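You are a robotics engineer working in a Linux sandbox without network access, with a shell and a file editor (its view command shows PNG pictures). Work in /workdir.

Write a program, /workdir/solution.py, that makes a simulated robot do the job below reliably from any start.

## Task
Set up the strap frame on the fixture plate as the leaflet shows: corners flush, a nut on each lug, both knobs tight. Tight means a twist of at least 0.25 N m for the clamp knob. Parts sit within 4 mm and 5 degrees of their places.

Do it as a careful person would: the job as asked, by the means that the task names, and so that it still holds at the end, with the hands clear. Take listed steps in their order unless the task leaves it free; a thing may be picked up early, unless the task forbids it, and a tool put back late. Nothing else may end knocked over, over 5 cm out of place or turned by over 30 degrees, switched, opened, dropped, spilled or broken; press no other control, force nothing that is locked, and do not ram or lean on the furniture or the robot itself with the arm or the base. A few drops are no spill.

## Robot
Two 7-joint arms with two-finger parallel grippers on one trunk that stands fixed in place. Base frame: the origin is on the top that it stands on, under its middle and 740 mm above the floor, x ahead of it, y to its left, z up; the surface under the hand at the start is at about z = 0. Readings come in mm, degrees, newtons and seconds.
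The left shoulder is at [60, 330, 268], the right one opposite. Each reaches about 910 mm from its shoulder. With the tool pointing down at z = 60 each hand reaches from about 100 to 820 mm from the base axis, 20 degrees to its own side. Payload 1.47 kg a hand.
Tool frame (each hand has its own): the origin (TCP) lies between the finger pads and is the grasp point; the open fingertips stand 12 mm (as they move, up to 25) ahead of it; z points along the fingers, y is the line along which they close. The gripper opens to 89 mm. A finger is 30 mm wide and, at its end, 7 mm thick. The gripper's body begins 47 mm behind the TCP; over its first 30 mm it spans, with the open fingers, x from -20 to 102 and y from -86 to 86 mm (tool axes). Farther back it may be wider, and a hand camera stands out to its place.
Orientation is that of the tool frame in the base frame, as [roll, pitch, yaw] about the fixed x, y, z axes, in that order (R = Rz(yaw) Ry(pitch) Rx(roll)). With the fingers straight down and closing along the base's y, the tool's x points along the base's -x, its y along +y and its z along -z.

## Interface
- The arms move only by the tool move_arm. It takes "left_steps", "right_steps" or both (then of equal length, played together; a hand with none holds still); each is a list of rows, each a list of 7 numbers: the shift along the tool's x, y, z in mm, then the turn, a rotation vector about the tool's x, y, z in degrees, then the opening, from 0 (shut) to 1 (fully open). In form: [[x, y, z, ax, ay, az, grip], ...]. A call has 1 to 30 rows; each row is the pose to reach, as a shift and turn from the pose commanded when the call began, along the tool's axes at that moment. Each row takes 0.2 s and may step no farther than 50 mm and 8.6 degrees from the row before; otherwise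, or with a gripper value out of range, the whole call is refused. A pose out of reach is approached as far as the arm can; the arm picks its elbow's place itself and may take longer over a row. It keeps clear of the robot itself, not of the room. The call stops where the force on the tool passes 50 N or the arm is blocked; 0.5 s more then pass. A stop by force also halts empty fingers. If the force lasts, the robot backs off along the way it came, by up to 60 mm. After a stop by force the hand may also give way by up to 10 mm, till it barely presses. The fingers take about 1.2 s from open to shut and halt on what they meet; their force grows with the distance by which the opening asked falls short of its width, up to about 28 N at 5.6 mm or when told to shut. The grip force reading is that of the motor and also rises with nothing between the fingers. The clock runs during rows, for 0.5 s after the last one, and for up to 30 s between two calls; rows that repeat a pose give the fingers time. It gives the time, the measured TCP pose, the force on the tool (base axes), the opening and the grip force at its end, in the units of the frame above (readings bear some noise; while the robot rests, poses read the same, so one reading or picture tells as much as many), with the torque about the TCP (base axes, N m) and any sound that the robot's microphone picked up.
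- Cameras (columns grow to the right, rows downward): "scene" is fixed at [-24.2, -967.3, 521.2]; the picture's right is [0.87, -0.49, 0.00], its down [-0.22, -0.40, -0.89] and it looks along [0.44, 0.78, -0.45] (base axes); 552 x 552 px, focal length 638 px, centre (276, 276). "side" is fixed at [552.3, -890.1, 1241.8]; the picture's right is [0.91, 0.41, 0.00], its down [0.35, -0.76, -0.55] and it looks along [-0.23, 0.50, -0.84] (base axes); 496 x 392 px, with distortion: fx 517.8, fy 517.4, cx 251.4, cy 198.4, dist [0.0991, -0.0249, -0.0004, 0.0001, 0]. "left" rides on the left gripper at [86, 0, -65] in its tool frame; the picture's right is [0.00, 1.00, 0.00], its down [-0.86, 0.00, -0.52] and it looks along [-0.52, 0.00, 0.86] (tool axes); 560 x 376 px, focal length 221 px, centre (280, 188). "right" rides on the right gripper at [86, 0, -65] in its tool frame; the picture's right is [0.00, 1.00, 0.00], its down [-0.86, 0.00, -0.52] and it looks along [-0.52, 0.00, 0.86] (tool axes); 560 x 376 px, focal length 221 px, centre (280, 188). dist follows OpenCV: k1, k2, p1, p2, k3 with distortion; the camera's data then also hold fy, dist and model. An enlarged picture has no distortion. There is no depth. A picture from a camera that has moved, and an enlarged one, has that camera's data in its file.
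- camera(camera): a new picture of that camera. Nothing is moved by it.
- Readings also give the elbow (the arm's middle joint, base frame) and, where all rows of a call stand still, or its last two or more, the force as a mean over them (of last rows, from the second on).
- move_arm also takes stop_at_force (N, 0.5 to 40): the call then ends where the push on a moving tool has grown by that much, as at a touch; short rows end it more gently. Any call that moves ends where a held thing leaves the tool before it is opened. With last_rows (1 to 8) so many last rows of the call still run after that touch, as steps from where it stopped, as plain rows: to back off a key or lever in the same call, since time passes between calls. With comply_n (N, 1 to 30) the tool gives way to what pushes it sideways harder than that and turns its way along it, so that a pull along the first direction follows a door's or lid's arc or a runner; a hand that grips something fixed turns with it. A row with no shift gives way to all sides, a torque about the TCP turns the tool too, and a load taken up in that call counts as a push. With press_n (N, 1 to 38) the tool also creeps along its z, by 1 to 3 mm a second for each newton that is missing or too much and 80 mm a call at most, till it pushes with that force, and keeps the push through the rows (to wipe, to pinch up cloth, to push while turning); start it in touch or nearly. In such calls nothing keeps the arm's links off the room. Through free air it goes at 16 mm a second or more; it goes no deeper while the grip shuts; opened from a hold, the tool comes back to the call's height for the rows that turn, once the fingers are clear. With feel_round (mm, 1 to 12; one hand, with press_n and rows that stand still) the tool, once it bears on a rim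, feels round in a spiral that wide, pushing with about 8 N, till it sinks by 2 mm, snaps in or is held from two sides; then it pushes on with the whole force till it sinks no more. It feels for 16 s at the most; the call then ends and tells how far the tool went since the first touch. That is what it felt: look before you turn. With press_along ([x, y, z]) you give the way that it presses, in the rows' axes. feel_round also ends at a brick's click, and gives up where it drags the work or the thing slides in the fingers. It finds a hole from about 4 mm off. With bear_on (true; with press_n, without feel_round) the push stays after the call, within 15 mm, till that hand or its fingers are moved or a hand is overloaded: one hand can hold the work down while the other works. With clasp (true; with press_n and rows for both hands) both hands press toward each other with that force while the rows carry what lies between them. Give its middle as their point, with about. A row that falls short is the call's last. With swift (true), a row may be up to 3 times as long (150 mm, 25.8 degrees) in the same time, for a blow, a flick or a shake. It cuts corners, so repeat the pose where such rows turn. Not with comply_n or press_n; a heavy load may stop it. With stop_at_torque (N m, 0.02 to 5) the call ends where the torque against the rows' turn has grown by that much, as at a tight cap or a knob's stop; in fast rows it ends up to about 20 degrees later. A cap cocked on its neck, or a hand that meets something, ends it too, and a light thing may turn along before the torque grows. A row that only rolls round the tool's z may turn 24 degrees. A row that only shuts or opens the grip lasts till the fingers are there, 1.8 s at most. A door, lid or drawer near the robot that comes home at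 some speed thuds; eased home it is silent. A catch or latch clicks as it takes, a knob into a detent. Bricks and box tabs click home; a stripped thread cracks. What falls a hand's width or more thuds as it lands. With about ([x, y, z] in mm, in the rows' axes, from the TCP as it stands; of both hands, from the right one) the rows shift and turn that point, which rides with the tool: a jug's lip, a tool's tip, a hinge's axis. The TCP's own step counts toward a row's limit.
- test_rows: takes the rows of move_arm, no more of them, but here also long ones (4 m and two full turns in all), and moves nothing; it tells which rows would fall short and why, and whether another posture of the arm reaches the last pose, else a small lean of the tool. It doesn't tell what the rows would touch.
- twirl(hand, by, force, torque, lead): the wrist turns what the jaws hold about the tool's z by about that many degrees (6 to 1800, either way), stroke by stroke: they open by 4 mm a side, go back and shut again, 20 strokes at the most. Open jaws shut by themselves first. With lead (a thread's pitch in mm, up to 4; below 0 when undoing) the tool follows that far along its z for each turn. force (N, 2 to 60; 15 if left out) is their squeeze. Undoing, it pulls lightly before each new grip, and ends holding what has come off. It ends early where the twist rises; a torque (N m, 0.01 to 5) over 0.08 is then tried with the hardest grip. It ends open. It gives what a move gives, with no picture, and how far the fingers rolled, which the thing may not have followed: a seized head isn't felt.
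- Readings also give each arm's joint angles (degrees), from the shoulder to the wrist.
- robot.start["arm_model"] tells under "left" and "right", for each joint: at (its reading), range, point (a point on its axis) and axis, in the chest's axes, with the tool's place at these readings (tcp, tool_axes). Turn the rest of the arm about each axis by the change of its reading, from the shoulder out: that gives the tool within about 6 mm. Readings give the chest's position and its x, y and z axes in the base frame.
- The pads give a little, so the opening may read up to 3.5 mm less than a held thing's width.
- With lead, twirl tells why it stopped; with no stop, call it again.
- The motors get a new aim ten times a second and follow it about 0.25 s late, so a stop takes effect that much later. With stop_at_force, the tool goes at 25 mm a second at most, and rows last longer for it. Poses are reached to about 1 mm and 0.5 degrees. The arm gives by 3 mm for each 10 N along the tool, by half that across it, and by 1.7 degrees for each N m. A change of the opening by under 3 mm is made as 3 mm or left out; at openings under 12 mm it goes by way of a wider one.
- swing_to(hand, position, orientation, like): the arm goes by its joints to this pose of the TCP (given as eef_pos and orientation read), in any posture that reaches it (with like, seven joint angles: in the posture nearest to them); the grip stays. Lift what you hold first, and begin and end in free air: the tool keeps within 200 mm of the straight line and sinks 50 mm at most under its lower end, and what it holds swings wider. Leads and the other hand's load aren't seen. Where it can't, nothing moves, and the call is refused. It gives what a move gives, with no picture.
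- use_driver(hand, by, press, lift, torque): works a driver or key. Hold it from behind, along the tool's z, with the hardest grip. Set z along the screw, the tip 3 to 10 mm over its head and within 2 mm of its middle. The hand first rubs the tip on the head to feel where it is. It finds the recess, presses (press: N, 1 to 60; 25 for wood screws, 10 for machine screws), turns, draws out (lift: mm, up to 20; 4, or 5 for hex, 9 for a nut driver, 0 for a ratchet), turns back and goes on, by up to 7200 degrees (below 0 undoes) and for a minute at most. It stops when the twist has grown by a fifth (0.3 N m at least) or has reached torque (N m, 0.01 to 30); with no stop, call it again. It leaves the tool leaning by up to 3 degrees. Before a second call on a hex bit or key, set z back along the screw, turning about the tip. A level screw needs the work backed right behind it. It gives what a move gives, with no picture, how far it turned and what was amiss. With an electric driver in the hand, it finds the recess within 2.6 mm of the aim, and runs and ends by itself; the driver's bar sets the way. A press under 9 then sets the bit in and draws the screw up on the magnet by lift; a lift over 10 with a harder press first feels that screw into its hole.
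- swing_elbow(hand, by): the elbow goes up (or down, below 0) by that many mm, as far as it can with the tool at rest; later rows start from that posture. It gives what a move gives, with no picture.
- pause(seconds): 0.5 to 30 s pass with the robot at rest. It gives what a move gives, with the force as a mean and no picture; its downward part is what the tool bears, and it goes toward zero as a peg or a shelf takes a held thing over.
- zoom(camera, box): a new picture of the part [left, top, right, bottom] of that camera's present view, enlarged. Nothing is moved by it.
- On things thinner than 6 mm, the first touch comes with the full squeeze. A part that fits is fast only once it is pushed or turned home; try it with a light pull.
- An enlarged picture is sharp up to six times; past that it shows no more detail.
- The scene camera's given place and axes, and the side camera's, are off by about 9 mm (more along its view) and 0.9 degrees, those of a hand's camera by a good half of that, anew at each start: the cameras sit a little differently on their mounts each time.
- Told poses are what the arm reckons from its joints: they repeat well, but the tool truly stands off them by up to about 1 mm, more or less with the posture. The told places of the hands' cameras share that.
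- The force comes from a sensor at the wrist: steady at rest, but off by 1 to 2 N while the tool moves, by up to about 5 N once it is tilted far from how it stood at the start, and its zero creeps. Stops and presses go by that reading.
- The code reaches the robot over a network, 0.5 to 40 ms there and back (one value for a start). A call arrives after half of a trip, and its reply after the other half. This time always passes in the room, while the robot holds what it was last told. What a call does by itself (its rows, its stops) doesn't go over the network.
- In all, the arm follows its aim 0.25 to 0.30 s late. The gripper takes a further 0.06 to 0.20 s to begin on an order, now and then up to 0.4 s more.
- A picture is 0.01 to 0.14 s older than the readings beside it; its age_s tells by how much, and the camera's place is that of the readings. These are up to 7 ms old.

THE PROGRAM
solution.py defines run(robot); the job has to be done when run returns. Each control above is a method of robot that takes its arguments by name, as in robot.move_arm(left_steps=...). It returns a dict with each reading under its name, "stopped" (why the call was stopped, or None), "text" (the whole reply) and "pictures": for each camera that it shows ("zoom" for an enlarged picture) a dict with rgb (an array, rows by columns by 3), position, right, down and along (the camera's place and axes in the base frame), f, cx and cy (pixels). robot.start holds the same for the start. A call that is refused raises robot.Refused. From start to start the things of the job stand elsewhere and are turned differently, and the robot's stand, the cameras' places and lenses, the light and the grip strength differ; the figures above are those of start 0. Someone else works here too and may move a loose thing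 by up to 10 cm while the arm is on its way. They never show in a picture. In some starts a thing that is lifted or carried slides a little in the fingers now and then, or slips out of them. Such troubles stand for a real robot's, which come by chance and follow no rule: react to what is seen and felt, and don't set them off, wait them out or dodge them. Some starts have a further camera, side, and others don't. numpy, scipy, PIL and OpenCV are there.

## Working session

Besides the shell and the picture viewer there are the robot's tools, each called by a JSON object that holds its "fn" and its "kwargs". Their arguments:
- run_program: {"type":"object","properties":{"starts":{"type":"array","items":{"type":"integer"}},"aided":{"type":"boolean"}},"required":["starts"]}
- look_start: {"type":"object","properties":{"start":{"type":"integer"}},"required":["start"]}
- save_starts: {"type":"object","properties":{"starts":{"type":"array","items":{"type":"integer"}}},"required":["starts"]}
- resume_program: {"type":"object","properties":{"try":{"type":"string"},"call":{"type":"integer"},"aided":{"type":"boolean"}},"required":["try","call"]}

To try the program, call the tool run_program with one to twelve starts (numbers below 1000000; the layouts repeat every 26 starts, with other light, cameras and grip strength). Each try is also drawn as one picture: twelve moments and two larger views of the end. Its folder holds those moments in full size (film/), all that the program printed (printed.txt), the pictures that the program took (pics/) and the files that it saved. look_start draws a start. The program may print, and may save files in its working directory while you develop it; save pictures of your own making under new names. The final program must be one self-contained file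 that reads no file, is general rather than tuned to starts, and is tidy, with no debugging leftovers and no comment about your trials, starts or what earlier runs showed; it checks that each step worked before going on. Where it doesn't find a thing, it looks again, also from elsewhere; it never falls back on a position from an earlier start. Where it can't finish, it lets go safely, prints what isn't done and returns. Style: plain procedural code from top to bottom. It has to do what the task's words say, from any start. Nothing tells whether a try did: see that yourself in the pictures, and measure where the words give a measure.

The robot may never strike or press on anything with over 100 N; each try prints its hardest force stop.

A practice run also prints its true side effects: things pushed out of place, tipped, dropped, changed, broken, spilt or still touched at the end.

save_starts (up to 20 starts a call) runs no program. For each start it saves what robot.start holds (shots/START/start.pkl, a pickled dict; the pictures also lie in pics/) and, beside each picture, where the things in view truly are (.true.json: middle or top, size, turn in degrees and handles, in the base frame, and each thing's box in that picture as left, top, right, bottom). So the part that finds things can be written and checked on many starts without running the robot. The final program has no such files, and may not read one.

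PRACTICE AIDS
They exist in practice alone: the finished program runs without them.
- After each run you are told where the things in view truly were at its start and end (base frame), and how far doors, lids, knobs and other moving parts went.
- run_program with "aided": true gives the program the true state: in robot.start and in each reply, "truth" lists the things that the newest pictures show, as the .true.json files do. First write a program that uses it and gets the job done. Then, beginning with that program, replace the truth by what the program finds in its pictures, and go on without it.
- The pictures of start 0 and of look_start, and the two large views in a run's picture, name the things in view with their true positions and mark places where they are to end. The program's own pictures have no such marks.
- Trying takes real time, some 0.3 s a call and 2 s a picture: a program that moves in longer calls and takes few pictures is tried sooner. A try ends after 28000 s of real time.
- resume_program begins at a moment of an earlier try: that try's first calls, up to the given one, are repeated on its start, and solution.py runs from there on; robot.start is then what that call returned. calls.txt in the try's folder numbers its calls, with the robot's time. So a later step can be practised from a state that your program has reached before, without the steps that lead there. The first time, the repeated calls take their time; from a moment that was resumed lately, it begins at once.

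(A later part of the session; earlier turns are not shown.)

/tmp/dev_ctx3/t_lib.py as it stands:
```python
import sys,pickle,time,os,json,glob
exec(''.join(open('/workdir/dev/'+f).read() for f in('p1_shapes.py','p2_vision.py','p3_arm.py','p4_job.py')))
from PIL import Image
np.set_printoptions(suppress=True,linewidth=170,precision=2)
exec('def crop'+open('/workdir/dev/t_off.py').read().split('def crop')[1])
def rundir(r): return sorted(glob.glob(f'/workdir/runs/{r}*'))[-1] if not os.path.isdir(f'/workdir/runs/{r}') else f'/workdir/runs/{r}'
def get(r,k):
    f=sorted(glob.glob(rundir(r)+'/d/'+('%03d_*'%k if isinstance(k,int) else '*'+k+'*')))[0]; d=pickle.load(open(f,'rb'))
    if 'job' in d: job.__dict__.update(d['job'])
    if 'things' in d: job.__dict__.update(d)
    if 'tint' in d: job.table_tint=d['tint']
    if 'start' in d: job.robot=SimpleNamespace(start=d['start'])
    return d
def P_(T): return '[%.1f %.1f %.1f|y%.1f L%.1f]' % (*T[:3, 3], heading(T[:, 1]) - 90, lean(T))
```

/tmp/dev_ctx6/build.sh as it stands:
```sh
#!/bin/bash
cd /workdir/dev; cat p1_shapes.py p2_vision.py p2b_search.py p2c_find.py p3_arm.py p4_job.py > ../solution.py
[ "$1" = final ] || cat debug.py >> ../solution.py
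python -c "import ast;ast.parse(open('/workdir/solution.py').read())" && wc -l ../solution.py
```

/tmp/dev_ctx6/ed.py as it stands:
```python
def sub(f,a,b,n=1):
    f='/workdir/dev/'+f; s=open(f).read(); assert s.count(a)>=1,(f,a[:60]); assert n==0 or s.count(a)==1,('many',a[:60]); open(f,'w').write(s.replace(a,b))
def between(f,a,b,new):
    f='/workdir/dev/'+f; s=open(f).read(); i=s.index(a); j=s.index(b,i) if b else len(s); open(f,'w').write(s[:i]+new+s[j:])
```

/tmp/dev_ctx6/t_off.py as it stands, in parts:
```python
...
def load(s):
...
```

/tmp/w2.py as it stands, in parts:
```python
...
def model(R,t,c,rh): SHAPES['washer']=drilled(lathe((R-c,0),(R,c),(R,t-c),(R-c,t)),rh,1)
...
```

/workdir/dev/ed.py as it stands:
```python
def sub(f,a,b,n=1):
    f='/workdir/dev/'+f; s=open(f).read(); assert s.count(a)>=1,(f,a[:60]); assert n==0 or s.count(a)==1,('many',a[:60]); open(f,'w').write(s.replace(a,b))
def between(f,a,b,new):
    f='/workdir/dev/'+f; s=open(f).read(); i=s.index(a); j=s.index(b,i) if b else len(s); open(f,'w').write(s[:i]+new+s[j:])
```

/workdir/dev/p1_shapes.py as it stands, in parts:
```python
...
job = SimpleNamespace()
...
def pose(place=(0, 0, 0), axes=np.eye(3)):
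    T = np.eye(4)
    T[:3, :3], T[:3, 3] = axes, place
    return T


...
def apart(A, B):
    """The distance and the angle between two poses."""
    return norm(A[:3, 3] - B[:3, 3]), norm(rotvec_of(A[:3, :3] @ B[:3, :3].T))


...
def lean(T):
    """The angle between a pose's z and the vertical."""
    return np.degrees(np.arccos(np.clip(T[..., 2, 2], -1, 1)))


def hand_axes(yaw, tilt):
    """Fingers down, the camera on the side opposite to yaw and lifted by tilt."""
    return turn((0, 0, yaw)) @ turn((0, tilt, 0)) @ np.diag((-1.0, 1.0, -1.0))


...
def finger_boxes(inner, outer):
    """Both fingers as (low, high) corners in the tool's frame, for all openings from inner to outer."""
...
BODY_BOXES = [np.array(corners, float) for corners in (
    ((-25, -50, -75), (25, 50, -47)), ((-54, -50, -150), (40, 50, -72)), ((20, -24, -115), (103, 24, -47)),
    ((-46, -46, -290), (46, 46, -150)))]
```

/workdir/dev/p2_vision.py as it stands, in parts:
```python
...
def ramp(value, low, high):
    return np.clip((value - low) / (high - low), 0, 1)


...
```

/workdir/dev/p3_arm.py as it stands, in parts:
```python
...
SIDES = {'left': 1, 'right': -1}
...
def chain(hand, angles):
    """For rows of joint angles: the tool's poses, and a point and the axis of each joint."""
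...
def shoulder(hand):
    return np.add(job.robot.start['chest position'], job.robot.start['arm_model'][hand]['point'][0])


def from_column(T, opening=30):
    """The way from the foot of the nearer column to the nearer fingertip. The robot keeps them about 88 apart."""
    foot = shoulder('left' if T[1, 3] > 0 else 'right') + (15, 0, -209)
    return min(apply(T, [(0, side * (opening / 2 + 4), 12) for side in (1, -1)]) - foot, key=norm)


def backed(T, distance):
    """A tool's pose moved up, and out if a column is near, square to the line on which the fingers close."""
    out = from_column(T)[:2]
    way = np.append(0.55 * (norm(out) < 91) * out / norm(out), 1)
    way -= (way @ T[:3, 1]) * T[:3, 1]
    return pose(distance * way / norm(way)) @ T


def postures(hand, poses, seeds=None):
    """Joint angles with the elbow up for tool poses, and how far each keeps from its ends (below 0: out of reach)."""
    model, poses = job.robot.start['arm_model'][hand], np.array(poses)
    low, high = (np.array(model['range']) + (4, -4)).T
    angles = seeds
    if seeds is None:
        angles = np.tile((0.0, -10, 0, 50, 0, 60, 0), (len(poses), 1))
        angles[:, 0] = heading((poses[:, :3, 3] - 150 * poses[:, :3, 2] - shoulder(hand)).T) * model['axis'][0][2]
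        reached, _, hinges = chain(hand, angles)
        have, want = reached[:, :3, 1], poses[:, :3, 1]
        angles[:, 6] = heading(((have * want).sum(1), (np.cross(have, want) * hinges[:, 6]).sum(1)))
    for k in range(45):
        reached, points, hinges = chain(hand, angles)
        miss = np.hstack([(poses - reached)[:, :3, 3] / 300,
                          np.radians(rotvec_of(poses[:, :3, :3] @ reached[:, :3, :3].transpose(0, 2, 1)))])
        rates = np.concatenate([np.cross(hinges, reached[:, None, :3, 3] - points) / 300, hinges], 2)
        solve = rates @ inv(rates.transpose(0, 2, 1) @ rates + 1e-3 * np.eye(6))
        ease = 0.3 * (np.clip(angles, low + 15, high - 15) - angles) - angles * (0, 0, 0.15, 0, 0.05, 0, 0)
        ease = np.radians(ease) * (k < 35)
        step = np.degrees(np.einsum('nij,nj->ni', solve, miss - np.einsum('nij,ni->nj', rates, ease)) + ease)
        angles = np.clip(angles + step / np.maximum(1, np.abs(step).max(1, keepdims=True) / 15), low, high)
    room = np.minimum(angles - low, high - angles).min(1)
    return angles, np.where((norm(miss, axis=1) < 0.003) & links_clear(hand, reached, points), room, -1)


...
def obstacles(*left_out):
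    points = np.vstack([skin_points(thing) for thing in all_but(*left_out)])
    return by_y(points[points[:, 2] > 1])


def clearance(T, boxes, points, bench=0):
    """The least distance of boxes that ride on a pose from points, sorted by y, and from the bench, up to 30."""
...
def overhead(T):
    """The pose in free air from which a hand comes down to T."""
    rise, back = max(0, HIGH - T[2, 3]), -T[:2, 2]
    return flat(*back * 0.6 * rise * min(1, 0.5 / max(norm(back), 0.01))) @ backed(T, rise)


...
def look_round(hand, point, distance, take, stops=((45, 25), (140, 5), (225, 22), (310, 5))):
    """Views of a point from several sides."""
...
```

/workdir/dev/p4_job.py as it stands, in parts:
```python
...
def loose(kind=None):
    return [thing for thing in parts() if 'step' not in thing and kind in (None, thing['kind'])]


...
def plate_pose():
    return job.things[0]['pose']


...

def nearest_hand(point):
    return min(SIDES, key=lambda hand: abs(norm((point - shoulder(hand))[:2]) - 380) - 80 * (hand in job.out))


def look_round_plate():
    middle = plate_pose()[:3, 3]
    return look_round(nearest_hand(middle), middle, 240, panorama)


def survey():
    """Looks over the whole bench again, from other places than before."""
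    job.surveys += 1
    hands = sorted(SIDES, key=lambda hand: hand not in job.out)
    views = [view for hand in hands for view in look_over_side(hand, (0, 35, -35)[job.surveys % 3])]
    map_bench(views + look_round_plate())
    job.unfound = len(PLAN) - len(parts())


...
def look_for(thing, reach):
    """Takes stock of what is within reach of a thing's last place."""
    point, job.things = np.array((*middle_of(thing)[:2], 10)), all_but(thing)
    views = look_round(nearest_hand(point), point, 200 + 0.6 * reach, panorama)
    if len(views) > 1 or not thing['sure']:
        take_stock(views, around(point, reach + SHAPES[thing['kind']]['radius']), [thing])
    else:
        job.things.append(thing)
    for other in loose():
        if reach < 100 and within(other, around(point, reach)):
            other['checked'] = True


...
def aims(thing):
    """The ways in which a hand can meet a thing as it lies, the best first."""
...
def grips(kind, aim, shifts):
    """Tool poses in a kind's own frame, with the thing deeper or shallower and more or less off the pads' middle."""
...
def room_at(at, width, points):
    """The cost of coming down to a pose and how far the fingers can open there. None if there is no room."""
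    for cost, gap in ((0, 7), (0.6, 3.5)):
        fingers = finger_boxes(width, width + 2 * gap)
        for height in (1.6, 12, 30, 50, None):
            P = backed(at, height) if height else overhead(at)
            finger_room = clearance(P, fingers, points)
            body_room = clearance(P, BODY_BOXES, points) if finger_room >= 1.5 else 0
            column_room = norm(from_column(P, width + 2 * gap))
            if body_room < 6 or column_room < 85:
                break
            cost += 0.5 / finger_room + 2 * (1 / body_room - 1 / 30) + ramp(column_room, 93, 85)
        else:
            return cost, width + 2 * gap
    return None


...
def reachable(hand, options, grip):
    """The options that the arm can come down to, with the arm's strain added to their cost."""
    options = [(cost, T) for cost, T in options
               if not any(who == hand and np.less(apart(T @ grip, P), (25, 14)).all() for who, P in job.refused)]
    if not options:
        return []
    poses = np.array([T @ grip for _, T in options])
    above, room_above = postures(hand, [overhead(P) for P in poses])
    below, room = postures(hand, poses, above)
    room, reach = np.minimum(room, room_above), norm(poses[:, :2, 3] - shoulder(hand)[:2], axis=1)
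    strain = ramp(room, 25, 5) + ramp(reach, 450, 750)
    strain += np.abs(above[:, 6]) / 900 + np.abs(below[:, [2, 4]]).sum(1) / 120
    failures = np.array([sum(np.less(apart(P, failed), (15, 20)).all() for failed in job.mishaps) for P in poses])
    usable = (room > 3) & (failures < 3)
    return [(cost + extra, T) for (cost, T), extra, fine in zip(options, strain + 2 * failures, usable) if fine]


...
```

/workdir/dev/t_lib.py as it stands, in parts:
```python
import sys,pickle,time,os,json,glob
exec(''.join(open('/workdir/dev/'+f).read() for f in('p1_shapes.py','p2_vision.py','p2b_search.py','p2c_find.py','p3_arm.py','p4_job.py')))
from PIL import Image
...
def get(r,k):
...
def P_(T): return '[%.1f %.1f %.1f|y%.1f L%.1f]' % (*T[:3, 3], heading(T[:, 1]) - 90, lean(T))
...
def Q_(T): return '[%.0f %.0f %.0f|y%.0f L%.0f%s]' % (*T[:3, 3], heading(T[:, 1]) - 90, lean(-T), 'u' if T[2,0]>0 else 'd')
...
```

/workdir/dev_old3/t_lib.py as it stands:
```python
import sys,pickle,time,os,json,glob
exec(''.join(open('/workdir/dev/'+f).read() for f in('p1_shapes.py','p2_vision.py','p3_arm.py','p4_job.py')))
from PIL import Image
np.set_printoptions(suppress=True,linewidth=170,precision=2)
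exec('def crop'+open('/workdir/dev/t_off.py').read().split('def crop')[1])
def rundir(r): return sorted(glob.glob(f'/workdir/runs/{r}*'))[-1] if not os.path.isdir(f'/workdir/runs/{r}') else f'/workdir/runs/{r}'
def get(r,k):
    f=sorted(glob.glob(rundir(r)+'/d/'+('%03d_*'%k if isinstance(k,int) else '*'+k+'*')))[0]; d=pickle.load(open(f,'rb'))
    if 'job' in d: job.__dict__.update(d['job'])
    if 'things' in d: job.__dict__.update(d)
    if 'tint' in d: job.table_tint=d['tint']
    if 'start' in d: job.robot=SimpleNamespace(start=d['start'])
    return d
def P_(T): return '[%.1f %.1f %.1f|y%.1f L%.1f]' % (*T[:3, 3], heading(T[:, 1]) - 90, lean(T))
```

```bash
cd /workdir && export OMP_NUM_THREADS=1 PYTHONPATH=$PYTHONPATH:/workdir/dev; cat > /tmp/e2.py <<'E'
from ed import *
sub('p4_job.py','''            column_room = norm(from_column(P, width + 2 * gap))
            if body_room < 6 or column_room < 85:
                break
            cost += 0.5 / finger_room + 2 * (1 / body_room - 1 / 30) + ramp(column_room, 93, 85)
        else:
            return cost, width + 2 * gap
''','''            if body_room < 6 or norm(from_column(P, width + 2 * gap)) < 86:
                break
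            cost += 0.5 / finger_room + 2 * (1 / body_room - 1 / 30)
        else:
            return cost + 9 * ramp(norm(from_column(at)[:2]), 97, 70), width + 2 * gap
''')
E
python /tmp/e2.py; cat > /tmp/why.py <<'E'
exec(open('/workdir/dev/t_lib.py').read())
get('031_start22','stock'); get('031_start22',162); job.mishaps=[]; job.refused=[]
th=[t for t in loose('nut')][0]; print(P_(th['pose'])); job.reading={'left_grip_width':0,'right_grip_width':0}
points=obstacles(th)
for aim in aims(th):
    variants=list(grips('nut',aim,(0,5,-5,9,-9,12,-12)))
    for c,T in aim.picks:
        P0=T@variants[0][1]
        if (P0@(0,0,-260,1))[0]<200 or lean(-P0)<20: continue
        rs=[bool(reachable(h,[(c,T)],variants[0][1])) for h in SIDES]
        print(aim.width,Q_(P0),rs)
        for e,g in variants:
            P=T@g; fb=finger_boxes(aim.width,aim.width+14)
            if clearance(backed(P,1.6),fb,points)>1.5 and norm(from_column(P))>83: print('     ',round(e,1),P[:3,3].round(1),'col',[round(float(norm(from_column(backed(P,h)))),1) for h in (1.6,12,30)],'body',round(clearance(P,BODY_BOXES,points),1),room_at(P,aim.width,points),[bool(reachable(h,[(c,T)],g)) for h in SIDES])
E
python /tmp/why.py
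```

```text
[155.4 -324.3 0.0|y2.9 L0.0]
17 [160 -332 25|y-237 L24d] [False, False]
17 [165 -324 25|y-177 L24d] [False, False]
      1.8 [ 156.9 -324.2   30.2] col [88.6, 89.5, 93.9] body 16.2 (np.float64(6.327881668725094), 31) [False, False]
      1.9 [ 161.5 -324.    30.5] col [92.5, 93.7, 98.3] body 16.6 (np.float64(4.812348514435232), 31) [False, False]
      2.2 [ 153.7 -324.4   30.3] col [85.7, 86.5, 90.8] body 16.3 None [False, False]
      2.8 [ 154.2 -324.4   31.4] col [85.7, 86.6, 91.1] body 17.4 None [False, False]
      2.8 [ 157.8 -324.2   32.2] col [88.5, 89.8, 94.6] body 18.2 (np.float64(5.91453951573868), 31) [False, False]
      3.8 [ 155.1 -324.3   33.4] col [85.6, 86.8, 91.7] body 19.4 None [False, False]
17 [160 -316 25|y-117 L24d] [False, False]
17 [165 -324 25|y3 L24u] [False, False]
      1.8 [ 156.9 -324.2   30.2] col [88.6, 89.5, 93.9] body 0.0 None [False, False]
      1.9 [ 161.5 -324.    30.5] col [92.5, 93.7, 98.3] body 0.0 None [False, False]
      2.2 [ 153.7 -324.4   30.3] col [85.7, 86.5, 90.8] body 0.0 None [False, False]
      2.8 [ 154.2 -324.4   31.4] col [85.7, 86.6, 91.1] body 0.0 None [False, False]
      2.8 [ 157.8 -324.2   32.2] col [88.5, 89.8, 94.6] body 0.0 None [False, False]
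      3.8 [ 155.1 -324.3   33.4] col [85.6, 86.8, 91.7] body 0.0 None [False, False]
17 [160 -316 25|y63 L24u] [False, False]
17 [160 -332 25|y-57 L24u] [False, False]
17 [162 -334 24|y-237 L30d] [False, False]
17 [167 -324 24|y-177 L30d] [False, False]
      1.8 [ 159.6 -324.1   29.9] col [89.9, 90.9, 95.4] body 4.1 None [True, False]
      1.9 [ 164.2 -323.9   29.8] col [94.0, 95.2, 99.9] body 4.0 None [False, False]
      2.2 [ 156.4 -324.3   30.3] col [86.8, 87.8, 92.2] body 4.5 None [True, False]
      2.8 [ 157.  -324.2   31.4] col [86.9, 88.0, 92.7] body 5.6 (np.float64(6.82252003339289), 31) [True, False]
      2.8 [ 160.7 -324.1   31.8] col [90.0, 91.4, 96.3] body 6.0 (np.float64(5.583491239617349), 31) [True, False]
      3.8 [ 158.1 -324.2   33.3] col [87.1, 88.5, 93.5] body 7.5 (np.float64(6.330063856349511), 31) [True, False]
17 [161 -314 24|y-117 L30d] [True, False]
17 [167 -324 24|y3 L30u] [False, False]
      1.8 [ 159.6 -324.1   29.9] col [89.9, 90.9, 95.4] body 0.0 None [False, False]
      1.9 [ 164.2 -323.9   29.8] col [94.0, 95.2, 99.9] body 0.0 None [False, False]
      2.2 [ 156.4 -324.3   30.3] col [86.8, 87.8, 92.2] body 0.0 None [False, False]
      2.8 [ 157.  -324.2   31.4] col [86.9, 88.0, 92.7] body 0.0 None [False, False]
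      2.8 [ 160.7 -324.1   31.8] col [90.0, 91.4, 96.3] body 0.0 None [False, False]
      3.8 [ 158.1 -324.2   33.3] col [87.1, 88.5, 93.5] body 0.0 None [False, False]
17 [161 -314 24|y63 L30u] [False, False]
17 [162 -334 24|y-57 L30u] [False, False]
17 [163 -336 23|y-237 L36d] [False, False]
17 [169 -324 23|y-177 L36d] [False, True]
      2.2 [ 159.1 -324.1   30.1] col [88.1, 89.2, 93.8] body 0.0 None [False, True]
      2.8 [ 159.8 -324.1   31. ] col [88.3, 89.5, 94.4] body 0.0 None [False, True]
      2.8 [ 163.5 -323.9   31. ] col [91.6, 93.0, 98.0] body 0.0 None [False, True]
      3.8 [ 161.1 -324.    32.8] col [88.8, 90.2, 95.4] body 0.0 None [False, True]
17 [162 -312 23|y-117 L36d] [True, False]
17 [169 -324 23|y3 L36u] [False, False]
      2.2 [ 159.1 -324.1   30.1] col [88.1, 89.2, 93.8] body 0.0 None [False, False]
      2.8 [ 159.8 -324.1   31. ] col [88.3, 89.5, 94.4] body 0.0 None [False, False]
      2.8 [ 163.5 -323.9   31. ] col [91.6, 93.0, 98.0] body 0.3 None [False, False]
      3.8 [ 161.1 -324.    32.8] col [88.8, 90.2, 95.4] body 0.0 None [False, False]
17 [162 -312 23|y63 L36u] [False, False]
17 [163 -336 23|y-57 L36u] [False, False]
17 [164 -337 22|y-237 L42d] [False, True]
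17 [171 -324 22|y-177 L42d] [False, True]
      2.2 [ 161.8 -324.    29.5] col [89.5, 90.7, 95.4] body -4.5 None [False, True]
      2.8 [ 162.6 -324.    30.4] col [89.8, 91.1, 96.1] body -3.6 None [False, True]
      2.8 [ 166.3 -323.8   30.1] col [93.3, 94.7, 99.8] body -3.9 None [False, True]
      3.8 [ 164.  -323.9   32.1] col [90.5, 92.1, 97.3] body -1.9 None [False, True]
17 [162 -311 22|y-117 L42d] [True, True]
17 [171 -324 22|y3 L42u] [False, False]
      2.2 [ 161.8 -324.    29.5] col [89.5, 90.7, 95.4] body 7.6 (np.float64(6.076694204629034), 31) [False, False]
      2.8 [ 162.6 -324.    30.4] col [89.8, 91.1, 96.1] body 8.2 (np.float64(5.705657648919871), 31) [False, False]
      2.8 [ 166.3 -323.8   30.1] col [93.3, 94.7, 99.8] body 11.9 (np.float64(4.401539911034108), 31) [False, False]
      3.8 [ 164.  -323.9   32.1] col [90.5, 92.1, 97.3] body 9.5 (np.float64(5.102369431569171), 31) [False, False]
17 [162 -311 22|y63 L42u] [False, False]
17 [164 -337 22|y-57 L42u] [False, False]
19.6 [163 -328 24|y-207 L24d] [False, False]
19.6 [163 -320 24|y-147 L24d] [False, False]
19.6 [163 -328 24|y-27 L24u] [False, False]
19.6 [163 -320 24|y33 L24u] [False, False]
17 [165 -339 20|y-237 L48d] [False, True]
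17 [172 -323 20|y-177 L48d] [False, True]
      2.2 [ 164.3 -323.9   28.7] col [90.9, 92.2, 97.0] body -16.4 None [False, True]
      2.8 [ 165.2 -323.8   29.5] col [91.4, 92.8, 97.8] body -15.6 None [False, True]
      2.8 [ 168.9 -323.6   28.8] col [95.0, 96.5, 101.5] body -16.3 None [False, True]
      3.8 [ 166.9 -323.7   31. ] col [92.3, 93.9, 99.3] body -14.1 None [False, True]
17 [163 -309 20|y-117 L48d] [False, True]
17 [172 -323 20|y3 L48u] [False, False]
      2.2 [ 164.3 -323.9   28.7] col [90.9, 92.2, 97.0] body 20.9 (np.float64(5.2430731688684), 31) [False, False]
      2.8 [ 165.2 -323.8   29.5] col [91.4, 92.8, 97.8] body 21.8 (np.float64(4.8747542241757245), 31) [False, False]
      2.8 [ 168.9 -323.6   28.8] col [95.0, 96.5, 101.5] body 21.8 (np.float64(3.745387939825243), 31) [False, False]
      3.8 [ 166.9 -323.7   31. ] col [92.3, 93.9, 99.3] body 23.6 (np.float64(4.267371409772665), 31) [False, False]
17 [163 -309 20|y63 L48u] [False, False]
17 [165 -339 20|y-57 L48u] [False, False]
19.6 [165 -329 23|y-207 L30d] [False, False]
19.6 [164 -319 23|y-147 L30d] [True, False]
19.6 [165 -329 23|y-27 L30u] [False, False]
19.6 [164 -319 23|y33 L30u] [False, False]
17 [174 -323 18|y3 L54u] [False, False]
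      2.2 [ 166.8 -323.7   27.7] col [92.5, 93.8, 98.7] body 11.3 (np.float64(4.7741379303592595), 31) [False, False]
      2.8 [ 167.8 -323.7   28.4] col [93.1, 94.5, 99.6] body 12.0 (np.float64(4.381334710721816), 31) [False, False]
      2.8 [ 171.3 -323.5   27.2] col [96.7, 98.2, 103.2] body 10.9 (np.float64(3.374210750167479), 31) [False, False]
      3.8 [ 169.6 -323.6   29.7] col [94.2, 95.9, 101.2] body 13.3 (np.float64(3.7200307573160494), 31) [False, False]
17 [164 -308 18|y63 L54u] [False, False]
17 [165 -340 18|y-57 L54u] [False, False]
19.6 [166 -330 22|y-207 L36d] [False, True]
19.6 [166 -318 22|y-147 L36d] [True, True]
19.6 [166 -330 22|y-27 L36u] [False, False]
19.6 [166 -318 22|y33 L36u] [False, False]
17 [175 -323 16|y3 L60u] [False, False]
      2.2 [ 169.2 -323.6   26.3] col [94.1, 95.5, 100.4] body 0.6 None [False, False]
      2.8 [ 170.2 -323.6   26.9] col [94.8, 96.3, 101.3] body 1.2 None [False, False]
      3.8 [ 172.1 -323.5   28. ] col [96.1, 97.8, 103.1] body 2.3 None [False, False]
17 [164 -307 16|y63 L60u] [False, False]
17 [166 -341 16|y-57 L60u] [False, False]
19.6 [168 -331 20|y-207 L42d] [False, True]
19.6 [167 -317 20|y-147 L42d] [True, True]
19.6 [168 -331 20|y-27 L42u] [False, False]
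19.6 [167 -317 20|y33 L42u] [False, False]
19.6 [169 -331 19|y-207 L48d] [False, True]
19.6 [169 -316 19|y-147 L48d] [True, True]
19.6 [169 -331 19|y-27 L48u] [False, False]
19.6 [169 -316 19|y33 L48u] [False, False]
19.6 [171 -332 17|y-27 L54u] [False, False]
      2.8 [ 165.9 -329.7   27.9] col [83.7, 84.4, 88.6] body 11.5 None [False, False]
19.6 [170 -315 17|y33 L54u] [False, False]
      2.8 [ 165.3 -317.9   27.9] col [84.3, 85.2, 89.6] body 0.0 None [False, False]
19.6 [172 -333 15|y-27 L60u] [False, False]
      2.8 [ 168.  -330.8   26.5] col [85.3, 86.1, 90.3] body 0.8 None [False, False]
19.6 [171 -314 15|y33 L60u] [False, False]
      2.8 [ 167.3 -316.6   26.5] col [86.0, 86.9, 91.3] body 0.0 None [False, False]
```

```bash
cd /workdir && export OMP_NUM_THREADS=1; cat > /tmp/why2.py <<'E'
exec(open('/workdir/dev/t_lib.py').read())
get('031_start22','stock'); get('031_start22',162); job.mishaps=[]; job.refused=[]
for p,yaw,tilt in (((165,-324,25),-177,-24),((161.5,-324,30),-177,-24),((167,-324,24),-177,-30),((160.7,-324,32),-177,-30),((171,-324,22),3,42),((172,-323,20),3,48),((169,-323,29),3,48),((174,-323,18),3,54)):
    P=pose(p,hand_axes(yaw,tilt))
    for hand in SIDES:
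        above,ra=postures(hand,[overhead(P)]); below,rb=postures(hand,[P],above)
        for nm,a,r,T in (('above',above,ra,overhead(P)),('below',below,rb,P)):
            reached,pts,_=chain(hand,a); links=np.concatenate([np.linspace(pts[:,3],pts[:,4],6),[pts[:,6],reached[:,:3]@(0,0,-260,1)]])[:,0]
            d=links-(60,-330,0); e=norm(d[:,:2]/(210,165),axis=1); k=e[:6].argmin()
            cam=((reached@job.lens[hand]['mount'][:,3])[0,:3]-(60,-330,0))
            print(Q_(P),hand,nm,r.round(),a[0].round(),'miss %.1f'%apart(reached[0],T)[0],*((d[k].round(),d[6].round(),d[7].round(),cam.round()) if hand=='left' else ()))
E
python /tmp/why2.py
```

```text
[165 -324 25|y-177 L24d] left above [39.] [64. 62.  5. 40. 18. 88. 67.] miss 0.0 [265.  85. 372.] [256.  14. 272.] [300.  16. 373.] [300.  17. 159.]
[165 -324 25|y-177 L24d] left below [-1.] [70. 58.  6. 65. 20. 65. 67.] miss 0.0 [174.  79. 263.] [166.   9. 162.] [211.  12. 263.] [210.  12.  49.]
[165 -324 25|y-177 L24d] right above [20.] [  3. -27.  -0. 157.   0.  74.   0.] miss 0.0
[165 -324 25|y-177 L24d] right below [-1.] [  3. -28.  -0. 177.   0.  51.   0.] miss 34.6
[162 -324 30|y-177 L24d] left above [42.] [64. 60.  5. 43. 18. 86. 67.] miss 0.0 [258.  84. 373.] [248.  14. 273.] [293.  16. 373.] [293.  16. 160.]
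[162 -324 30|y-177 L24d] left below [-1.] [70. 57.  6. 65. 20. 65. 67.] miss 0.0 [171.  80. 267.] [162.   9. 167.] [207.  12. 268.] [207.  12.  54.]
[162 -324 30|y-177 L24d] right above [19.] [  3. -29.  -0. 158.   0.  74.   0.] miss 0.0
[162 -324 30|y-177 L24d] right below [-1.] [  3. -31.  -0. 177.   0.  54.   0.] miss 39.9
[167 -324 24|y-177 L30d] left above [-1.] [60. 75. 16. 18. 13. 99. 70.] miss 4.4 [299.  93. 361.] [278.  20. 264.] [332.  23. 359.] [311.  22. 147.]
[167 -324 24|y-177 L30d] left below [-1.] [ 73. 114.  11.   1.  22. 123.  83.] miss 274.0 [173.  97.  26.] [ 99. 110. -72.] [172.  41. -27.] [ 105.  196. -156.]
[167 -324 24|y-177 L30d] right above [26.] [  3. -18.  -0. 151.   0.  77.   0.] miss 0.0
[167 -324 24|y-177 L30d] right below [2.] [  3. -17.  -0. 175.   0.  52.   0.] miss 0.0
[161 -324 32|y-177 L30d] left above [25.] [62. 70.  7. 26. 22. 96. 68.] miss 0.0 [287.  86. 364.] [267.  15. 266.] [322.  18. 361.] [299.  17. 149.]
[161 -324 32|y-177 L30d] left below [55.] [68. 59.  7. 62. 24. 69. 64.] miss 0.0 [192.  79. 262.] [176.  10. 162.] [231.  13. 257.] [208.  12.  45.]
[161 -324 32|y-177 L30d] right above [24.] [  3. -21.  -0. 153.   0.  78.   0.] miss 0.0
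[161 -324 32|y-177 L30d] right below [1.] [  3. -21.  -0. 176.   0.  55.   0.] miss 0.0
[171 -324 22|y3 L42u] left above [-1.] [  53.   71.   25.   31.   14.   97. -112.] miss 22.8 [337. 111. 334.] [300.  38. 242.] [372.  43. 325.] [179.  30. 235.]
[171 -324 22|y3 L42u] left below [-1.] [  63.   69.   10.   50.   30.   79. -120.] miss 0.0 [244.  79. 231.] [211.  11. 133.] [285.  15. 215.] [ 90.   5. 128.]
[171 -324 22|y3 L42u] right above [-1.] [  13.   -5.  -10.  142.   -1.   85. -171.] miss 0.0
[171 -324 22|y3 L42u] right below [-1.] [   6.   -1.   -3.  164.   -0.   59. -171.] miss 0.0
[172 -323 20|y3 L48u] left above [-1.] [  50.   75.   31.   27.   13.  100. -111.] miss 29.2 [357. 121. 316.] [311.  47. 229.] [391.  53. 305.] [191.  37. 234.]
[172 -323 20|y3 L48u] left below [-1.] [  61.   75.   11.   42.   33.   84. -120.] miss 0.0 [266.  81. 214.] [223.  13. 120.] [305.  17. 194.] [102.   6. 128.]
[172 -323 20|y3 L48u] right above [-1.] [   2.    1.    1.  137.    0.   90. -171.] miss 0.0
[172 -323 20|y3 L48u] right below [-1.] [ -10.    6.   12.  159.   -1.   63. -171.] miss 0.0
[169 -323 29|y3 L48u] left above [-1.] [  51.   74.   28.   28.   16.   99. -112.] miss 25.6 [349. 116. 318.] [303.  43. 231.] [383.  48. 307.] [182.  34. 236.]
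[169 -323 29|y3 L48u] left below [-1.] [  61.   73.   11.   44.   34.   84. -120.] miss 0.0 [263.  81. 223.] [220.  13. 129.] [302.  17. 203.] [ 99.   6. 137.]
[169 -323 29|y3 L48u] right above [-1.] [   5.   -1.   -2.  139.    0.   90. -171.] miss 0.0
[169 -323 29|y3 L48u] right below [-1.] [  -4.    4.    7.  160.   -0.   64. -171.] miss 0.0
[174 -323 18|y3 L54u] left above [-1.] [  53.   74.   28.   29.   22.  100. -110.] miss 12.8 [328. 103. 314.] [270.  28. 236.] [358.  33. 301.] [150.  20. 254.]
[174 -323 18|y3 L54u] left below [-1.] [  61.   87.   15.   22.   34.   94. -117.] miss 0.3 [289.  84. 191.] [235.  14. 106.] [324.  18. 171.] [116.   7. 126.]
[174 -323 18|y3 L54u] right above [-1.] [  13.   -5.  -10.  144.   -0.   95. -171.] miss 0.0
[174 -323 18|y3 L54u] right below [-1.] [ -18.   14.   19.  154.   -5.   67. -171.] miss 0.0
```

```bash
cd /workdir && export OMP_NUM_THREADS=1 PYTHONPATH=$PYTHONPATH:/workdir/dev; cat > /tmp/e3.py <<'E'
from ed import *
sub('p4_job.py','strain = ramp(room, 25, 5) + ramp(reach, 450, 750)','strain = ramp(room, 25, 5) + 3 * (room < 3) + ramp(reach, 450, 750)')
sub('p4_job.py','usable = (room > 3) & (failures < 3)','usable = (room > 0.5) & (failures < 3)')
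E
python /tmp/e3.py; python /tmp/t1.py
```

```text
  nut [155.4 -324.3 0.0|y2.9 L0.0] fit 2+0s right cost 17.5 w17 pick [161 -324 32|y-177 L30d] -> [305.2 -144.9 24.0|y-60.0 L0.0] tool [303 -140 56|y-60 L30d] open 31/24 hover 2.5 grip [7.3 0.  9.9]
[np.float64(90.0), np.float64(91.4), np.float64(96.4), np.float64(105.2)] [252 -319 136|y-177 L30d] (array([[  3.16, -21.39,  -0.02, 176.11,   0.14,  55.28,   0.13],
       [  3.06, -20.98,  -0.01, 153.22,   0.08,  77.76,   0.12]]), array([ 0.89, 23.78]))
  nut [155.4 -324.3 0.0|y2.9 L0.0] ASIDE 2+2s None
029_start156
  stop pin [85.6 -446.4 0.0|y-0.4 L0.0] fit 7+0s right cost 4.6 w25 pick [87 -453 47|y-255 L30d] -> [406.6 -44.6 5.9|y-135.0 L0.0] tool [412 -40 53|y-135 L30d] open 39/39 hover 0.0 grip [ 5.5  0.  25.5]
      [np.float64(118.6), np.float64(117.0), np.float64(116.8), np.float64(119.8)] [ 0.  0. 50.]
  stop pin [111.4 -238.0 0.0|y-6.5 L0.0] fit 7+0s left cost 3.4 w25 pick [113 -234 42|y-111 L18d] -> [406.6 -44.6 5.9|y-225.0 L0.0] tool [410 -48 47|y-225 L18d] open 39/39 hover 0.0 grip [ 3.4  0.  17.5]
      [np.float64(106.3), np.float64(103.7), np.float64(102.3), np.float64(104.4)] [ 0.  0. 50.]
  stop pin [166.1 -379.0 0.0|y1.7 L0.0] fit 8+0s right cost 4.7 w25 pick [172 -382 47|y-208 L30d] -> [406.6 -44.6 5.9|y-135.0 L0.0] tool [412 -40 53|y-135 L30d] open 39/39 hover 0.0 grip [ 5.5  0.  25.5]
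      [np.float64(109.4), np.float64(107.6), np.float64(107.4), np.float64(110.7)] [ 0.  0. 50.]
029_start162
  stop pin [169.5 -359.6 0.0|y-2.4 L0.0] fit 11+0s right cost 4.9 w25 pick [176 -362 47|y-197 L30d] -> [405.6 55.5 6.0|y-135.0 L0.0] tool [411 61 53|y-135 L30d] open 39/39 hover 0.0 grip [ 5.5  0.  25.5]
      [np.float64(105.2), np.float64(103.3), np.float64(103.1), np.float64(106.5)] [ 0.  0. 50.]
029_start164
  stop pin [150.3 -270.6 0.0|y3.8 L0.0] fit 9+0s left cost 4.2 w25 pick [155 -267 48|y-146 L24d] -> [406.4 255.5 5.8|y-195.0 L0.0] tool [412 254 54|y-195 L24d] open 39/39 hover 0.0 grip [ 4.5  0.  25. ]
      [np.float64(100.2), np.float64(98.3), np.float64(98.1), np.float64(101.7)] [ 0.  0. 50.]
  bar [142.7 246.7 0.0|y77.0 L0.0] fit 8+0s left cost 7.6 w22 pick [137 221 30|y77 L30d] -> [331.4 230.5 42.8|y-180.0 L0.0] tool [358 230 73|y-180 L30d] open 36/36 hover 0.0 grip [-14.2   0.    8.4]
      [np.float64(113.9), np.float64(110.4), np.float64(107.4), np.float64(107.6)] [ 0.  0. 50.]
029_start163
  long tube [168.4 339.6 0.0|y-264.8 L0.0] fit 10+0s right cost 8.3 w25 pick [175 264 34|y-265 L24d] -> [381.2 -20.7 17.9|y-90.0 L0.0] tool [381 55 52|y-90 L24d] open 39/39 hover 0.0 grip [-65.2   0.   10.7]
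      [np.float64(105.4), np.float64(101.9), np.float64(99.1), np.float64(99.9)] [ 0.  0. 50.]
029_start157
  knob [94.9 -219.9 0.0|y7.6 L0.0] ASIDE 0+4s left cost 4.4 w39 pick [99 -217 35|y-142 L18d] -> [105.0 -70.0 0.0|y-240.0 L0.0] tool [107 -74 35|y-240 L18d] open 53/53 hover 0.0 grip [ 2.8  0.  11.4]
      [np.float64(101.7), np.float64(98.1), np.float64(95.4), np.float64(96.2)] [ 0.  0. 50.]
```

```bash
cd /workdir && export OMP_NUM_THREADS=1; cat > /tmp/j4.py <<'E'
exec(open('/workdir/dev/t_lib.py').read())
get('031_start22','stock'); get('031_start22',162)
rows=pickle.load(open('/tmp/lim.pkl','rb'))
job.robot.start['arm_model']['right']['range'][3][1]=200
from collections import Counter
print(Counter((x[0],x[5]) for x in rows))
R=[x for x in rows if x[0]=='right' and 'lder)' in x[5]]
a,r=postures('right',[x[-1] for x in R])
for x,k,q in zip(R,a,r): print(np.round(x[1:5]),x[5][:40],round(x[6]),k.round(),q.round())
E
python /tmp/j4.py | head -70
```

```text
Counter({('right', "the arm would meet the robot's body"): 157, ('left', "the arm would meet the robot's body"): 93, ('left', 'the arm would meet the other arm'): 67, ('right', 'joint 4 at its end (1 is at the shoulder)'): 25, ('right', 'joint 2, 4 at its end (1 is at the shoulder)'): 4})
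[ 77. 235. -11.  29.] joint 4 at its end (1 is at the shoulder 134 [ 73. -41.  -1. 186.   4.  45.  14.] 10.0
[-58. 100. -20.  29.] joint 4 at its end (1 is at the shoulder 98 [-66. -41.  -1. 186.   4.  54.  10.] 10.0
[  7. 182. -21.  29.] joint 4 at its end (1 is at the shoulder 116 [  6. -31.  -0. 181.   1.  50.   2.] 15.0
[ 62. 225. -24.  29.] joint 4 at its end (1 is at the shoulder 100 [ 55. -30.  -1. 182.   4.  53.   6.] 14.0
[-15. 164.  -2.  29.] joint 4 at its end (1 is at the shoulder 170 [-15. -39.   0. 187.   0.  34.   1.] 9.0
[-57. 102. -20.  29.] joint 4 at its end (1 is at the shoulder 98 [-64. -41.  -1. 186.   4.  54.   9.] 10.0
[ 27. 152.  -8.  29.] joint 4 at its end (1 is at the shoulder 158 [ 22. -39.  -2. 187.   9.  38.  42.] 9.0
[ 64. 242.  -8.  80.] joint 2, 4 at its end (1 is at the shoul 114 [ 64. -78.  -0. 188.   0.  78.   2.] 8.0
[ 34. 235. -19.  80.] joint 4 at its end (1 is at the shoulder 109 [ 42. -54.   1. 181.  -4.  71. -11.] 15.0
[-41. 166.  -7.  45.] joint 4 at its end (1 is at the shoulder 146 [-38. -51.   0. 187.  -3.  50. -22.] 9.0
[ 40. 167.  -4.  29.] joint 4 at its end (1 is at the shoulder 170 [ 38. -38.  -0. 187.   5.  34.  47.] 9.0
[ 10. 133. -24.  29.] joint 4 at its end (1 is at the shoulder 130 [ -7. -29.  -4. 181.  16.  48.  24.] 15.0
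[ 10. 236.  -6.  29.] joint 4 at its end (1 is at the shoulder 158 [ 13. -41.   1. 188.  -6.  38. -38.] 8.0
[ 26. 217. -13.  29.] joint 4 at its end (1 is at the shoulder 122 [ 29. -43.   0. 187.  -2.  49.  -6.] 9.0
[  5. 156. -12.  29.] joint 4 at its end (1 is at the shoulder 133 [ -0. -41.  -1. 186.   6.  46.  19.] 10.0
[ 76. 223. -20.  29.] joint 4 at its end (1 is at the shoulder 97 [ 64. -42.  -2. 187.   7.  55.  15.] 9.0
[-60. 119.  -3.  45.] joint 4 at its end (1 is at the shoulder 166 [-60. -47.   0. 187.   0.  43.   0.] 9.0
[ 64. 275.  -3.  29.] joint 4 at its end (1 is at the shoulder 170 [ 65. -39.  -0. 187.  -2.  34. -27.] 9.0
[-78. 142.  -2.  45.] joint 4 at its end (1 is at the shoulder 170 [-76. -47.  -1. 187.  -2.  42. -37.] 9.0
[ 46. 167. -16.  29.] joint 4 at its end (1 is at the shoulder 134 [ 33. -40.  -3. 187.  12.  46.  34.] 9.0
[ 11. 151. -12.  45.] joint 2, 4 at its end (1 is at the shoul 123 [  2. -57.  -1. 189.   6.  58.  27.] 7.0
[-92.  80. -16.  29.] joint 4 at its end (1 is at the shoulder 110 [-94. -43.  -0. 187.   2.  52.   4.] 9.0
[ 65. 241. -12.  45.] joint 2, 4 at its end (1 is at the shoul 112 [ 64. -59.  -0. 189.   1.  61.   3.] 7.0
[ 36. 257. -22.  45.] joint 4 at its end (1 is at the shoulder 122 [ 50. -37.   2. 181. -10.  56. -19.] 15.0
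[ 67. 220. -19.  29.] joint 4 at its end (1 is at the shoulder 98 [ 57. -42.  -1. 187.   5.  54.  12.] 9.0
[ -2. 236.  -4.  29.] joint 4 at its end (1 is at the shoulder 170 [  1. -39.   0. 187.  -6.  34. -50.] 9.0
[-23. 180.  -5.  29.] joint 4 at its end (1 is at the shoulder 158 [-22. -41.   0. 187.  -3.  38. -20.] 9.0
[ 24. 170. -22.  29.] joint 4 at its end (1 is at the shoulder 118 [ 13. -31.  -2. 181.   9.  50.  14.] 15.0
[-18. 128.  -5.  80.] joint 2, 4 at its end (1 is at the shoul 132 [-22. -76.  -0. 188.   3.  72.  29.] 8.0
```

```bash
cd /workdir && export OMP_NUM_THREADS=1 PYTHONPATH=$PYTHONPATH:/workdir/dev; cat > /tmp/e4.py <<'E'
from ed import *
sub('p3_arm.py','''    low, high = (np.array(model['range']) + (4, -4)).T
''','''    low, high = np.transpose(model['range']) + ((4,) * 7, (-4, -4, -4, -1, -4, -4, -4))
''')
between('p4_job.py','def nearest_hand(point):','def survey():','''def look_at(point, distance):
    """Views of a point from several sides, by the hand that stands better for it, or else by the other."""
    for hand in sorted(SIDES, key=lambda hand: abs(norm((point - shoulder(hand))[:2]) - 380) - 80 * (hand in job.out)):
        views = look_round(hand, point, distance, panorama)
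        if len(views) > 1:
            break
    return views


''')
sub('p4_job.py','look_round_plate()','look_at(plate_pose()[:3, 3], 240)',0)
sub('p4_job.py','look_round(nearest_hand(point), point, 200 + 0.6 * reach, panorama)','look_at(point, 200 + 0.6 * reach)')
E
python /tmp/e4.py; grep -n "look_at\|nearest_hand" dev/p4_job.py; dev/build.sh; python dev/lint.py | grep -E "^(undefined|long|unused \{)"; python /tmp/t1.py | head -8; cat dev/resume.txt
```

```text
177:def look_at(point, distance):
191:    map_bench(views + look_at(plate_pose()[:3, 3], 240))
198:        take_stock(look_at(plate_pose()[:3, 3], 240), around(plate_pose()[:3, 3], 240))
205:    views = look_at(point, 200 + 0.6 * reach)
2163 ../solution.py
unused {'run', 'lying'}
  nut [155.4 -324.3 0.0|y2.9 L0.0] fit 2+0s right cost 14.5 w17 pick [161 -324 32|y-177 L30d] -> [305.2 -144.9 24.0|y-60.0 L0.0] tool [303 -140 56|y-60 L30d] open 31/24 hover 2.5 grip [7.3 0.  9.9]
[np.float64(90.0), np.float64(91.4), np.float64(96.4), np.float64(105.2)] [252 -319 136|y-177 L30d] (array([[  3.16, -21.39,  -0.02, 176.11,   0.14,  55.28,   0.13],
       [  3.06, -20.98,  -0.01, 153.22,   0.08,  77.76,   0.12]]), array([ 3.89, 26.78]))
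  nut [155.4 -324.3 0.0|y2.9 L0.0] ASIDE 2+3s None
029_start156
  stop pin [85.6 -446.4 0.0|y-0.4 L0.0] fit 6+0s right cost 4.1 w25 pick [87 -452 48|y-255 L24d] -> [406.6 -44.6 5.9|y-135.0 L0.0] tool [411 -41 54|y-135 L24d] open 39/39 hover 0.0 grip [ 4.5  0.  25. ]
      [np.float64(118.4), np.float64(116.8), np.float64(116.6), np.float64(119.6)] [ 0.  0. 50.]
  stop pin [111.4 -238.0 0.0|y-6.5 L0.0] fit 7+0s left cost 3.4 w25 pick [113 -234 42|y-111 L18d] -> [406.6 -44.6 5.9|y-225.0 L0.0] tool [410 -48 47|y-225 L18d] open 39/39 hover 0.0 grip [ 3.4  0.  17.5]
031_start22 161Traceback (most recent call last):
  File "/tmp/t1.py", line 13, in <module>
    p=plan_for(th,[k for k,_ in PLAN].index(kind))
  File "<string>", line 25, in plan_for
BrokenPipeError: [Errno 32] Broken pipe
Exception ignored on flushing sys.stdout:
BrokenPipeError: [Errno 32] Broken pipe
```

{"fn": "resume_program", "kwargs": {"try": "031_start22", "call": 558}}

```text
start 22: the program ran to its end; ended at 1801 s after 1107 calls; force stops 0; side effects: none; picture: runs/040_start22/film.png
truly, at the start (base frame, mm): stop pin middle [143.0, -116.0, 21.0], turned 110.0 degrees; stop pin middle [358.0, -529.0, 21.0], turned 153.0 degrees; stop pin middle [490.0, -196.0, 21.0], turned -171.0 degrees; stop pin middle [143.0, -234.0, 21.0], turned 83.0 degrees; locating pin middle [197.0, -284.0, 24.0], turned 10.0 degrees; strap lug middle [411.0, -252.0, 18.0], turned -90.0 degrees; weld nut middle [157.0, -324.0, 5.0], turned -148.0 degrees; long frame tube middle [142.0, 168.0, 13.0], turned -2.0 degrees; short frame tube middle [313.0, 314.0, 13.0], turned 173.0 degrees; clamp bar middle [551.0, 337.0, 5.0], turned -15.0 degrees; thick washer middle [411.0, -372.0, 18.0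], turned -90.0 degrees; locating pin middle [189.0, -9.0, 24.0], turned 57.0 degrees; strap lug middle [411.0, -314.0, 18.0], turned -90.0 degrees; weld nut middle [192.0, -57.0, 5.0], turned -178.0 degrees; long frame tube middle [316.0, 503.0, 13.0], turned 167.0 degrees; short frame tube middle [455.0, 168.0, 13.0], turned 80.0 degrees
truly, at the end (base frame, mm): stop pin middle [406.0, 55.0, 27.0], turned 150.0 degrees; stop pin middle [256.0, 55.0, 27.0], turned -122.0 degrees; stop pin middle [256.0, -95.0, 27.0], turned 170.0 degrees; stop pin middle [406.0, -95.0, 27.0], turned 9.0 degrees; locating pin middle [356.0, 105.0, 28.0], turned -24.0 degrees; strap lug middle [306.0, -144.0, 21.0], turned -90.0 degrees; weld nut middle [157.0, -324.0, 5.0], turned -148.0 degrees; long frame tube middle [381.0, -20.0, 31.0], turned 90.0 degrees; short frame tube middle [331.0, 71.0, 31.0], turned 90.0 degrees; clamp bar middle [551.0, 337.0, 5.0], turned -15.0 degrees; thick washer middle [411.0, -372.0, 18.0], turned -90.0 degrees; locating pin middle [306.0, -145.0, 28.0], turned 57.0 degrees; strap lug middle [356.0, 106.0, 21.0], turned -91.0 degrees; weld nut middle [356.0, 106.0, 29.0], turned -150.0 degrees; long frame tube middle [280.0, -19.0, 31.0], turned 90.0 degrees; short frame tube middle [332.0, -111.0, 31.0], turned 90.0 degrees
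Trying again: the right arm does not reach there.
Trying again: there is no way to grip the nut.
Trying again: there is no way to grip the nut.
Trying again: there is no way to grip the nut.
Trying again: there is no way to grip the nut.
Trying again: there is no way to grip the nut.
Trying again: there is no way to grip the nut.
Trying again: there is no way to grip the nut.
Trying again: there is no way to grip the nut.
Trying again: there is no way to grip the nut.
Trying again: there is no way to grip the nut.
Trying again: there is no way to grip the nut.
Trying again: there is no way to grip the nut.
Trying again: there is no way to grip the nut.
dev limit
```

```bash
cd /workdir && head -40 runs/040_start22/say.txt | cut -c1-330; grep -E "STEP|TROUBLE|plan|find|NO ROUTE|ASIDE" runs/040_start22/say.txt | cut -c1-200 | head -30
```

```text
   0     0 STEP 13 nut [ -25. -125.] 1
   0     2 plan nut [155.4 -324.3 0.0|y2.9 L0.0] 2s right cost 14.5 w17 pick [160.7 -324.1 31.8|y-177.1 L30.0] -> [305.2 -144.9 24.0|y-60.0 L0.0] tool [302.5 -140.3 55.8|y-60.0 L30.0] open 31/24 hover 2.5 
   1     5       move_ l [352.6 110.1 150.1] F [ 0.2 -1.  -1.3] w 0.0 20.8 t743   
   1     5          err [0.1 0.  0. ] 0.1
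   2     7       swing l [452.2 371.1 185.5] F [-0.1 -0.6 -1.3] w 0.0 20.3 t745   
   3     7          err [-0.2  0.4  0.4] 0.2
   4    10       swing l [341.8 641.2 222.7] F [ 0.1 -1.1 -1.2] w 0.0 20.7 t748   
   5    10          err [ 1.4 -0.7 -0.2] 0.3
   6    12       swing l [ 60.2 769.1 260.5] F [-0.4 -1.  -1.4] w 0.0 20.4 t751   
   7    13          err [ 1.2 -0.9 -0.5] 0.2
   8    15       swing r [ 294.1 -550.9  189.7] F [-0.3  0.8  0.9] w 0.0 20.6 t754   
   9    15          err [ 0.2 -0.7 -0.2] 0.2
  10    17       swing r [ 252.2 -320.   135.9] F [-0.4  0.7  0.7] w 0.0 20.7 t757   
  11    17          err [ 0.4 -0.9 -0.2] 0.2
  12    18    test_rows right hand would fall short: row 5 (row 5: the arm would meet the robot's body; short by 20.0 mm and 0.0 degrees; another posture of the arm reaches the last pose)
  12    18 TROUBLE the right arm does not reach there
  13    19       move_ r [ 251.9 -319.2  135.6] F [-0.3  0.4  0.4] w 0.0 20.4 t760   
  13    19          err [-0.1  0.2 -0.3] 0.2
  14    22       swing r [326.3  33.3 162.7] F [-0.7  0.5  0.6] w 0.0 21.2 t763   
  15    23          err [0.  0.4 0.4] 0.1
  21    27       swing r [330.1 -20.2 171.5] F [-0.9  0.4  0.3] w 0.0 20.6 t768   
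  22    28          err [ 0.1  0.1 -0.2] 0.1
  28    32       swing r [333.9 -65.4 164.5] F [-0.4  0.1  0.9] w 0.0 21.1 t772   
  29    33          err [ 0.6 -0.3 -0.3] 0.2
  35    37       swing r [330.2 -19.5 171.6] F [-0.2  0.7  0.3] w 0.0 21.2 t775   
  36    38          err [-0.2 -0.1 -0.1] 0.3
  41    45 find 2 4v r240 NEW
  41    45 STEP 13 nut [ -25. -125.] 3
  41    47 plan nut [155.4 -324.3 0.0|y2.9 L0.0] 2s None 4
  41    47 ASIDE nut [155.4 -324.3 0.0|y2.9 L0.0]
  41    50 plan nut [155.4 -324.3 0.0|y2.9 L0.0] 2s None 5
  41    50 TROUBLE there is no way to grip the nut
  42    57       move_ r [330.2 -19.8 171.6] F [-0.3  0.6  0.4] w 0.0 20.0 t787   
  42    57          err [-0.2 -0.1 -0.1] 0.3
  43    63       swing r [ 344.3 -274.4  216.7] F [-0.6  0.6  0.4] w 0.0 20.4 t793   
  44    63          err [0.5 0.  0.3] 0.2
  50    68       swing r [ 233.  -356.2  222. ] F [-0.3  0.7  0. ] w 0.0 20.6 t798   
  51    69          err [ 0.2 -0.1  0.3] 0.1
  57    73       swing r [ 269.8 -333.4  219. ] F [-0.2  0.7  0.5] w 0.0 20.3 t801   
  58    74          err [0.2 0.2 0.2] 0.4
   0     0 STEP 13 nut [ -25. -125.] 1
   0     2 plan nut [155.4 -324.3 0.0|y2.9 L0.0] 2s right cost 14.5 w17 pick [160.7 -324.1 31.8|y-177.1 L30.0] -> [305.2 -144.9 24.0|y-60.0 L0.0] tool [302.5 -140.3 55.8|y-60.0 L30.0] open 31/24 hover
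  12    18 TROUBLE the right arm does not reach there
  41    45 find 2 4v r240 NEW
  41    45 STEP 13 nut [ -25. -125.] 3
  41    47 plan nut [155.4 -324.3 0.0|y2.9 L0.0] 2s None 4
  41    47 ASIDE nut [155.4 -324.3 0.0|y2.9 L0.0]
  41    50 plan nut [155.4 -324.3 0.0|y2.9 L0.0] 2s None 5
  41    50 TROUBLE there is no way to grip the nut
  70    85 find 6 4v r181 NEW nut 0.65 [155.6 -324.6 0.0|y1.7 L0.0];
  99   112 find 7 4v r240 NEW
  99   112 STEP 13 nut [ -25. -125.] 8
  99   115 plan nut [155.6 -324.6 0.0|y1.7 L0.0] 2s None 9
  99   115 ASIDE nut [155.6 -324.6 0.0|y1.7 L0.0]
  99   117 plan nut [155.6 -324.6 0.0|y1.7 L0.0] 2s None 10
  99   117 TROUBLE there is no way to grip the nut
 128   148 find 11 4v r181 NEW nut 0.63 [155.7 -324.4 0.0|y2.5 L0.0];
 157   177 find 12 4v r240 NEW
 157   177 STEP 13 nut [ -25. -125.] 13
 157   179 plan nut [155.7 -324.4 0.0|y2.5 L0.0] 2s None 14
 157   179 ASIDE nut [155.7 -324.4 0.0|y2.5 L0.0]
 157   182 plan nut [155.7 -324.4 0.0|y2.5 L0.0] 2s None 15
 157   182 TROUBLE there is no way to grip the nut
 186   213 find 16 4v r181 NEW nut 0.62 [155.7 -324.3 0.0|y1.4 L0.0];
 215   241 find 17 4v r240 NEW
 215   241 STEP 13 nut [ -25. -125.] 18
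 309   330 plan nut [155.7 -323.8 0.0|y0.8 L0.0] 2s None 20
 309   330 ASIDE nut [155.7 -323.8 0.0|y0.8 L0.0]
 309   332 plan nut [155.7 -323.8 0.0|y0.8 L0.0] 2s None 21
 309   332 TROUBLE there is no way to grip the nut
```

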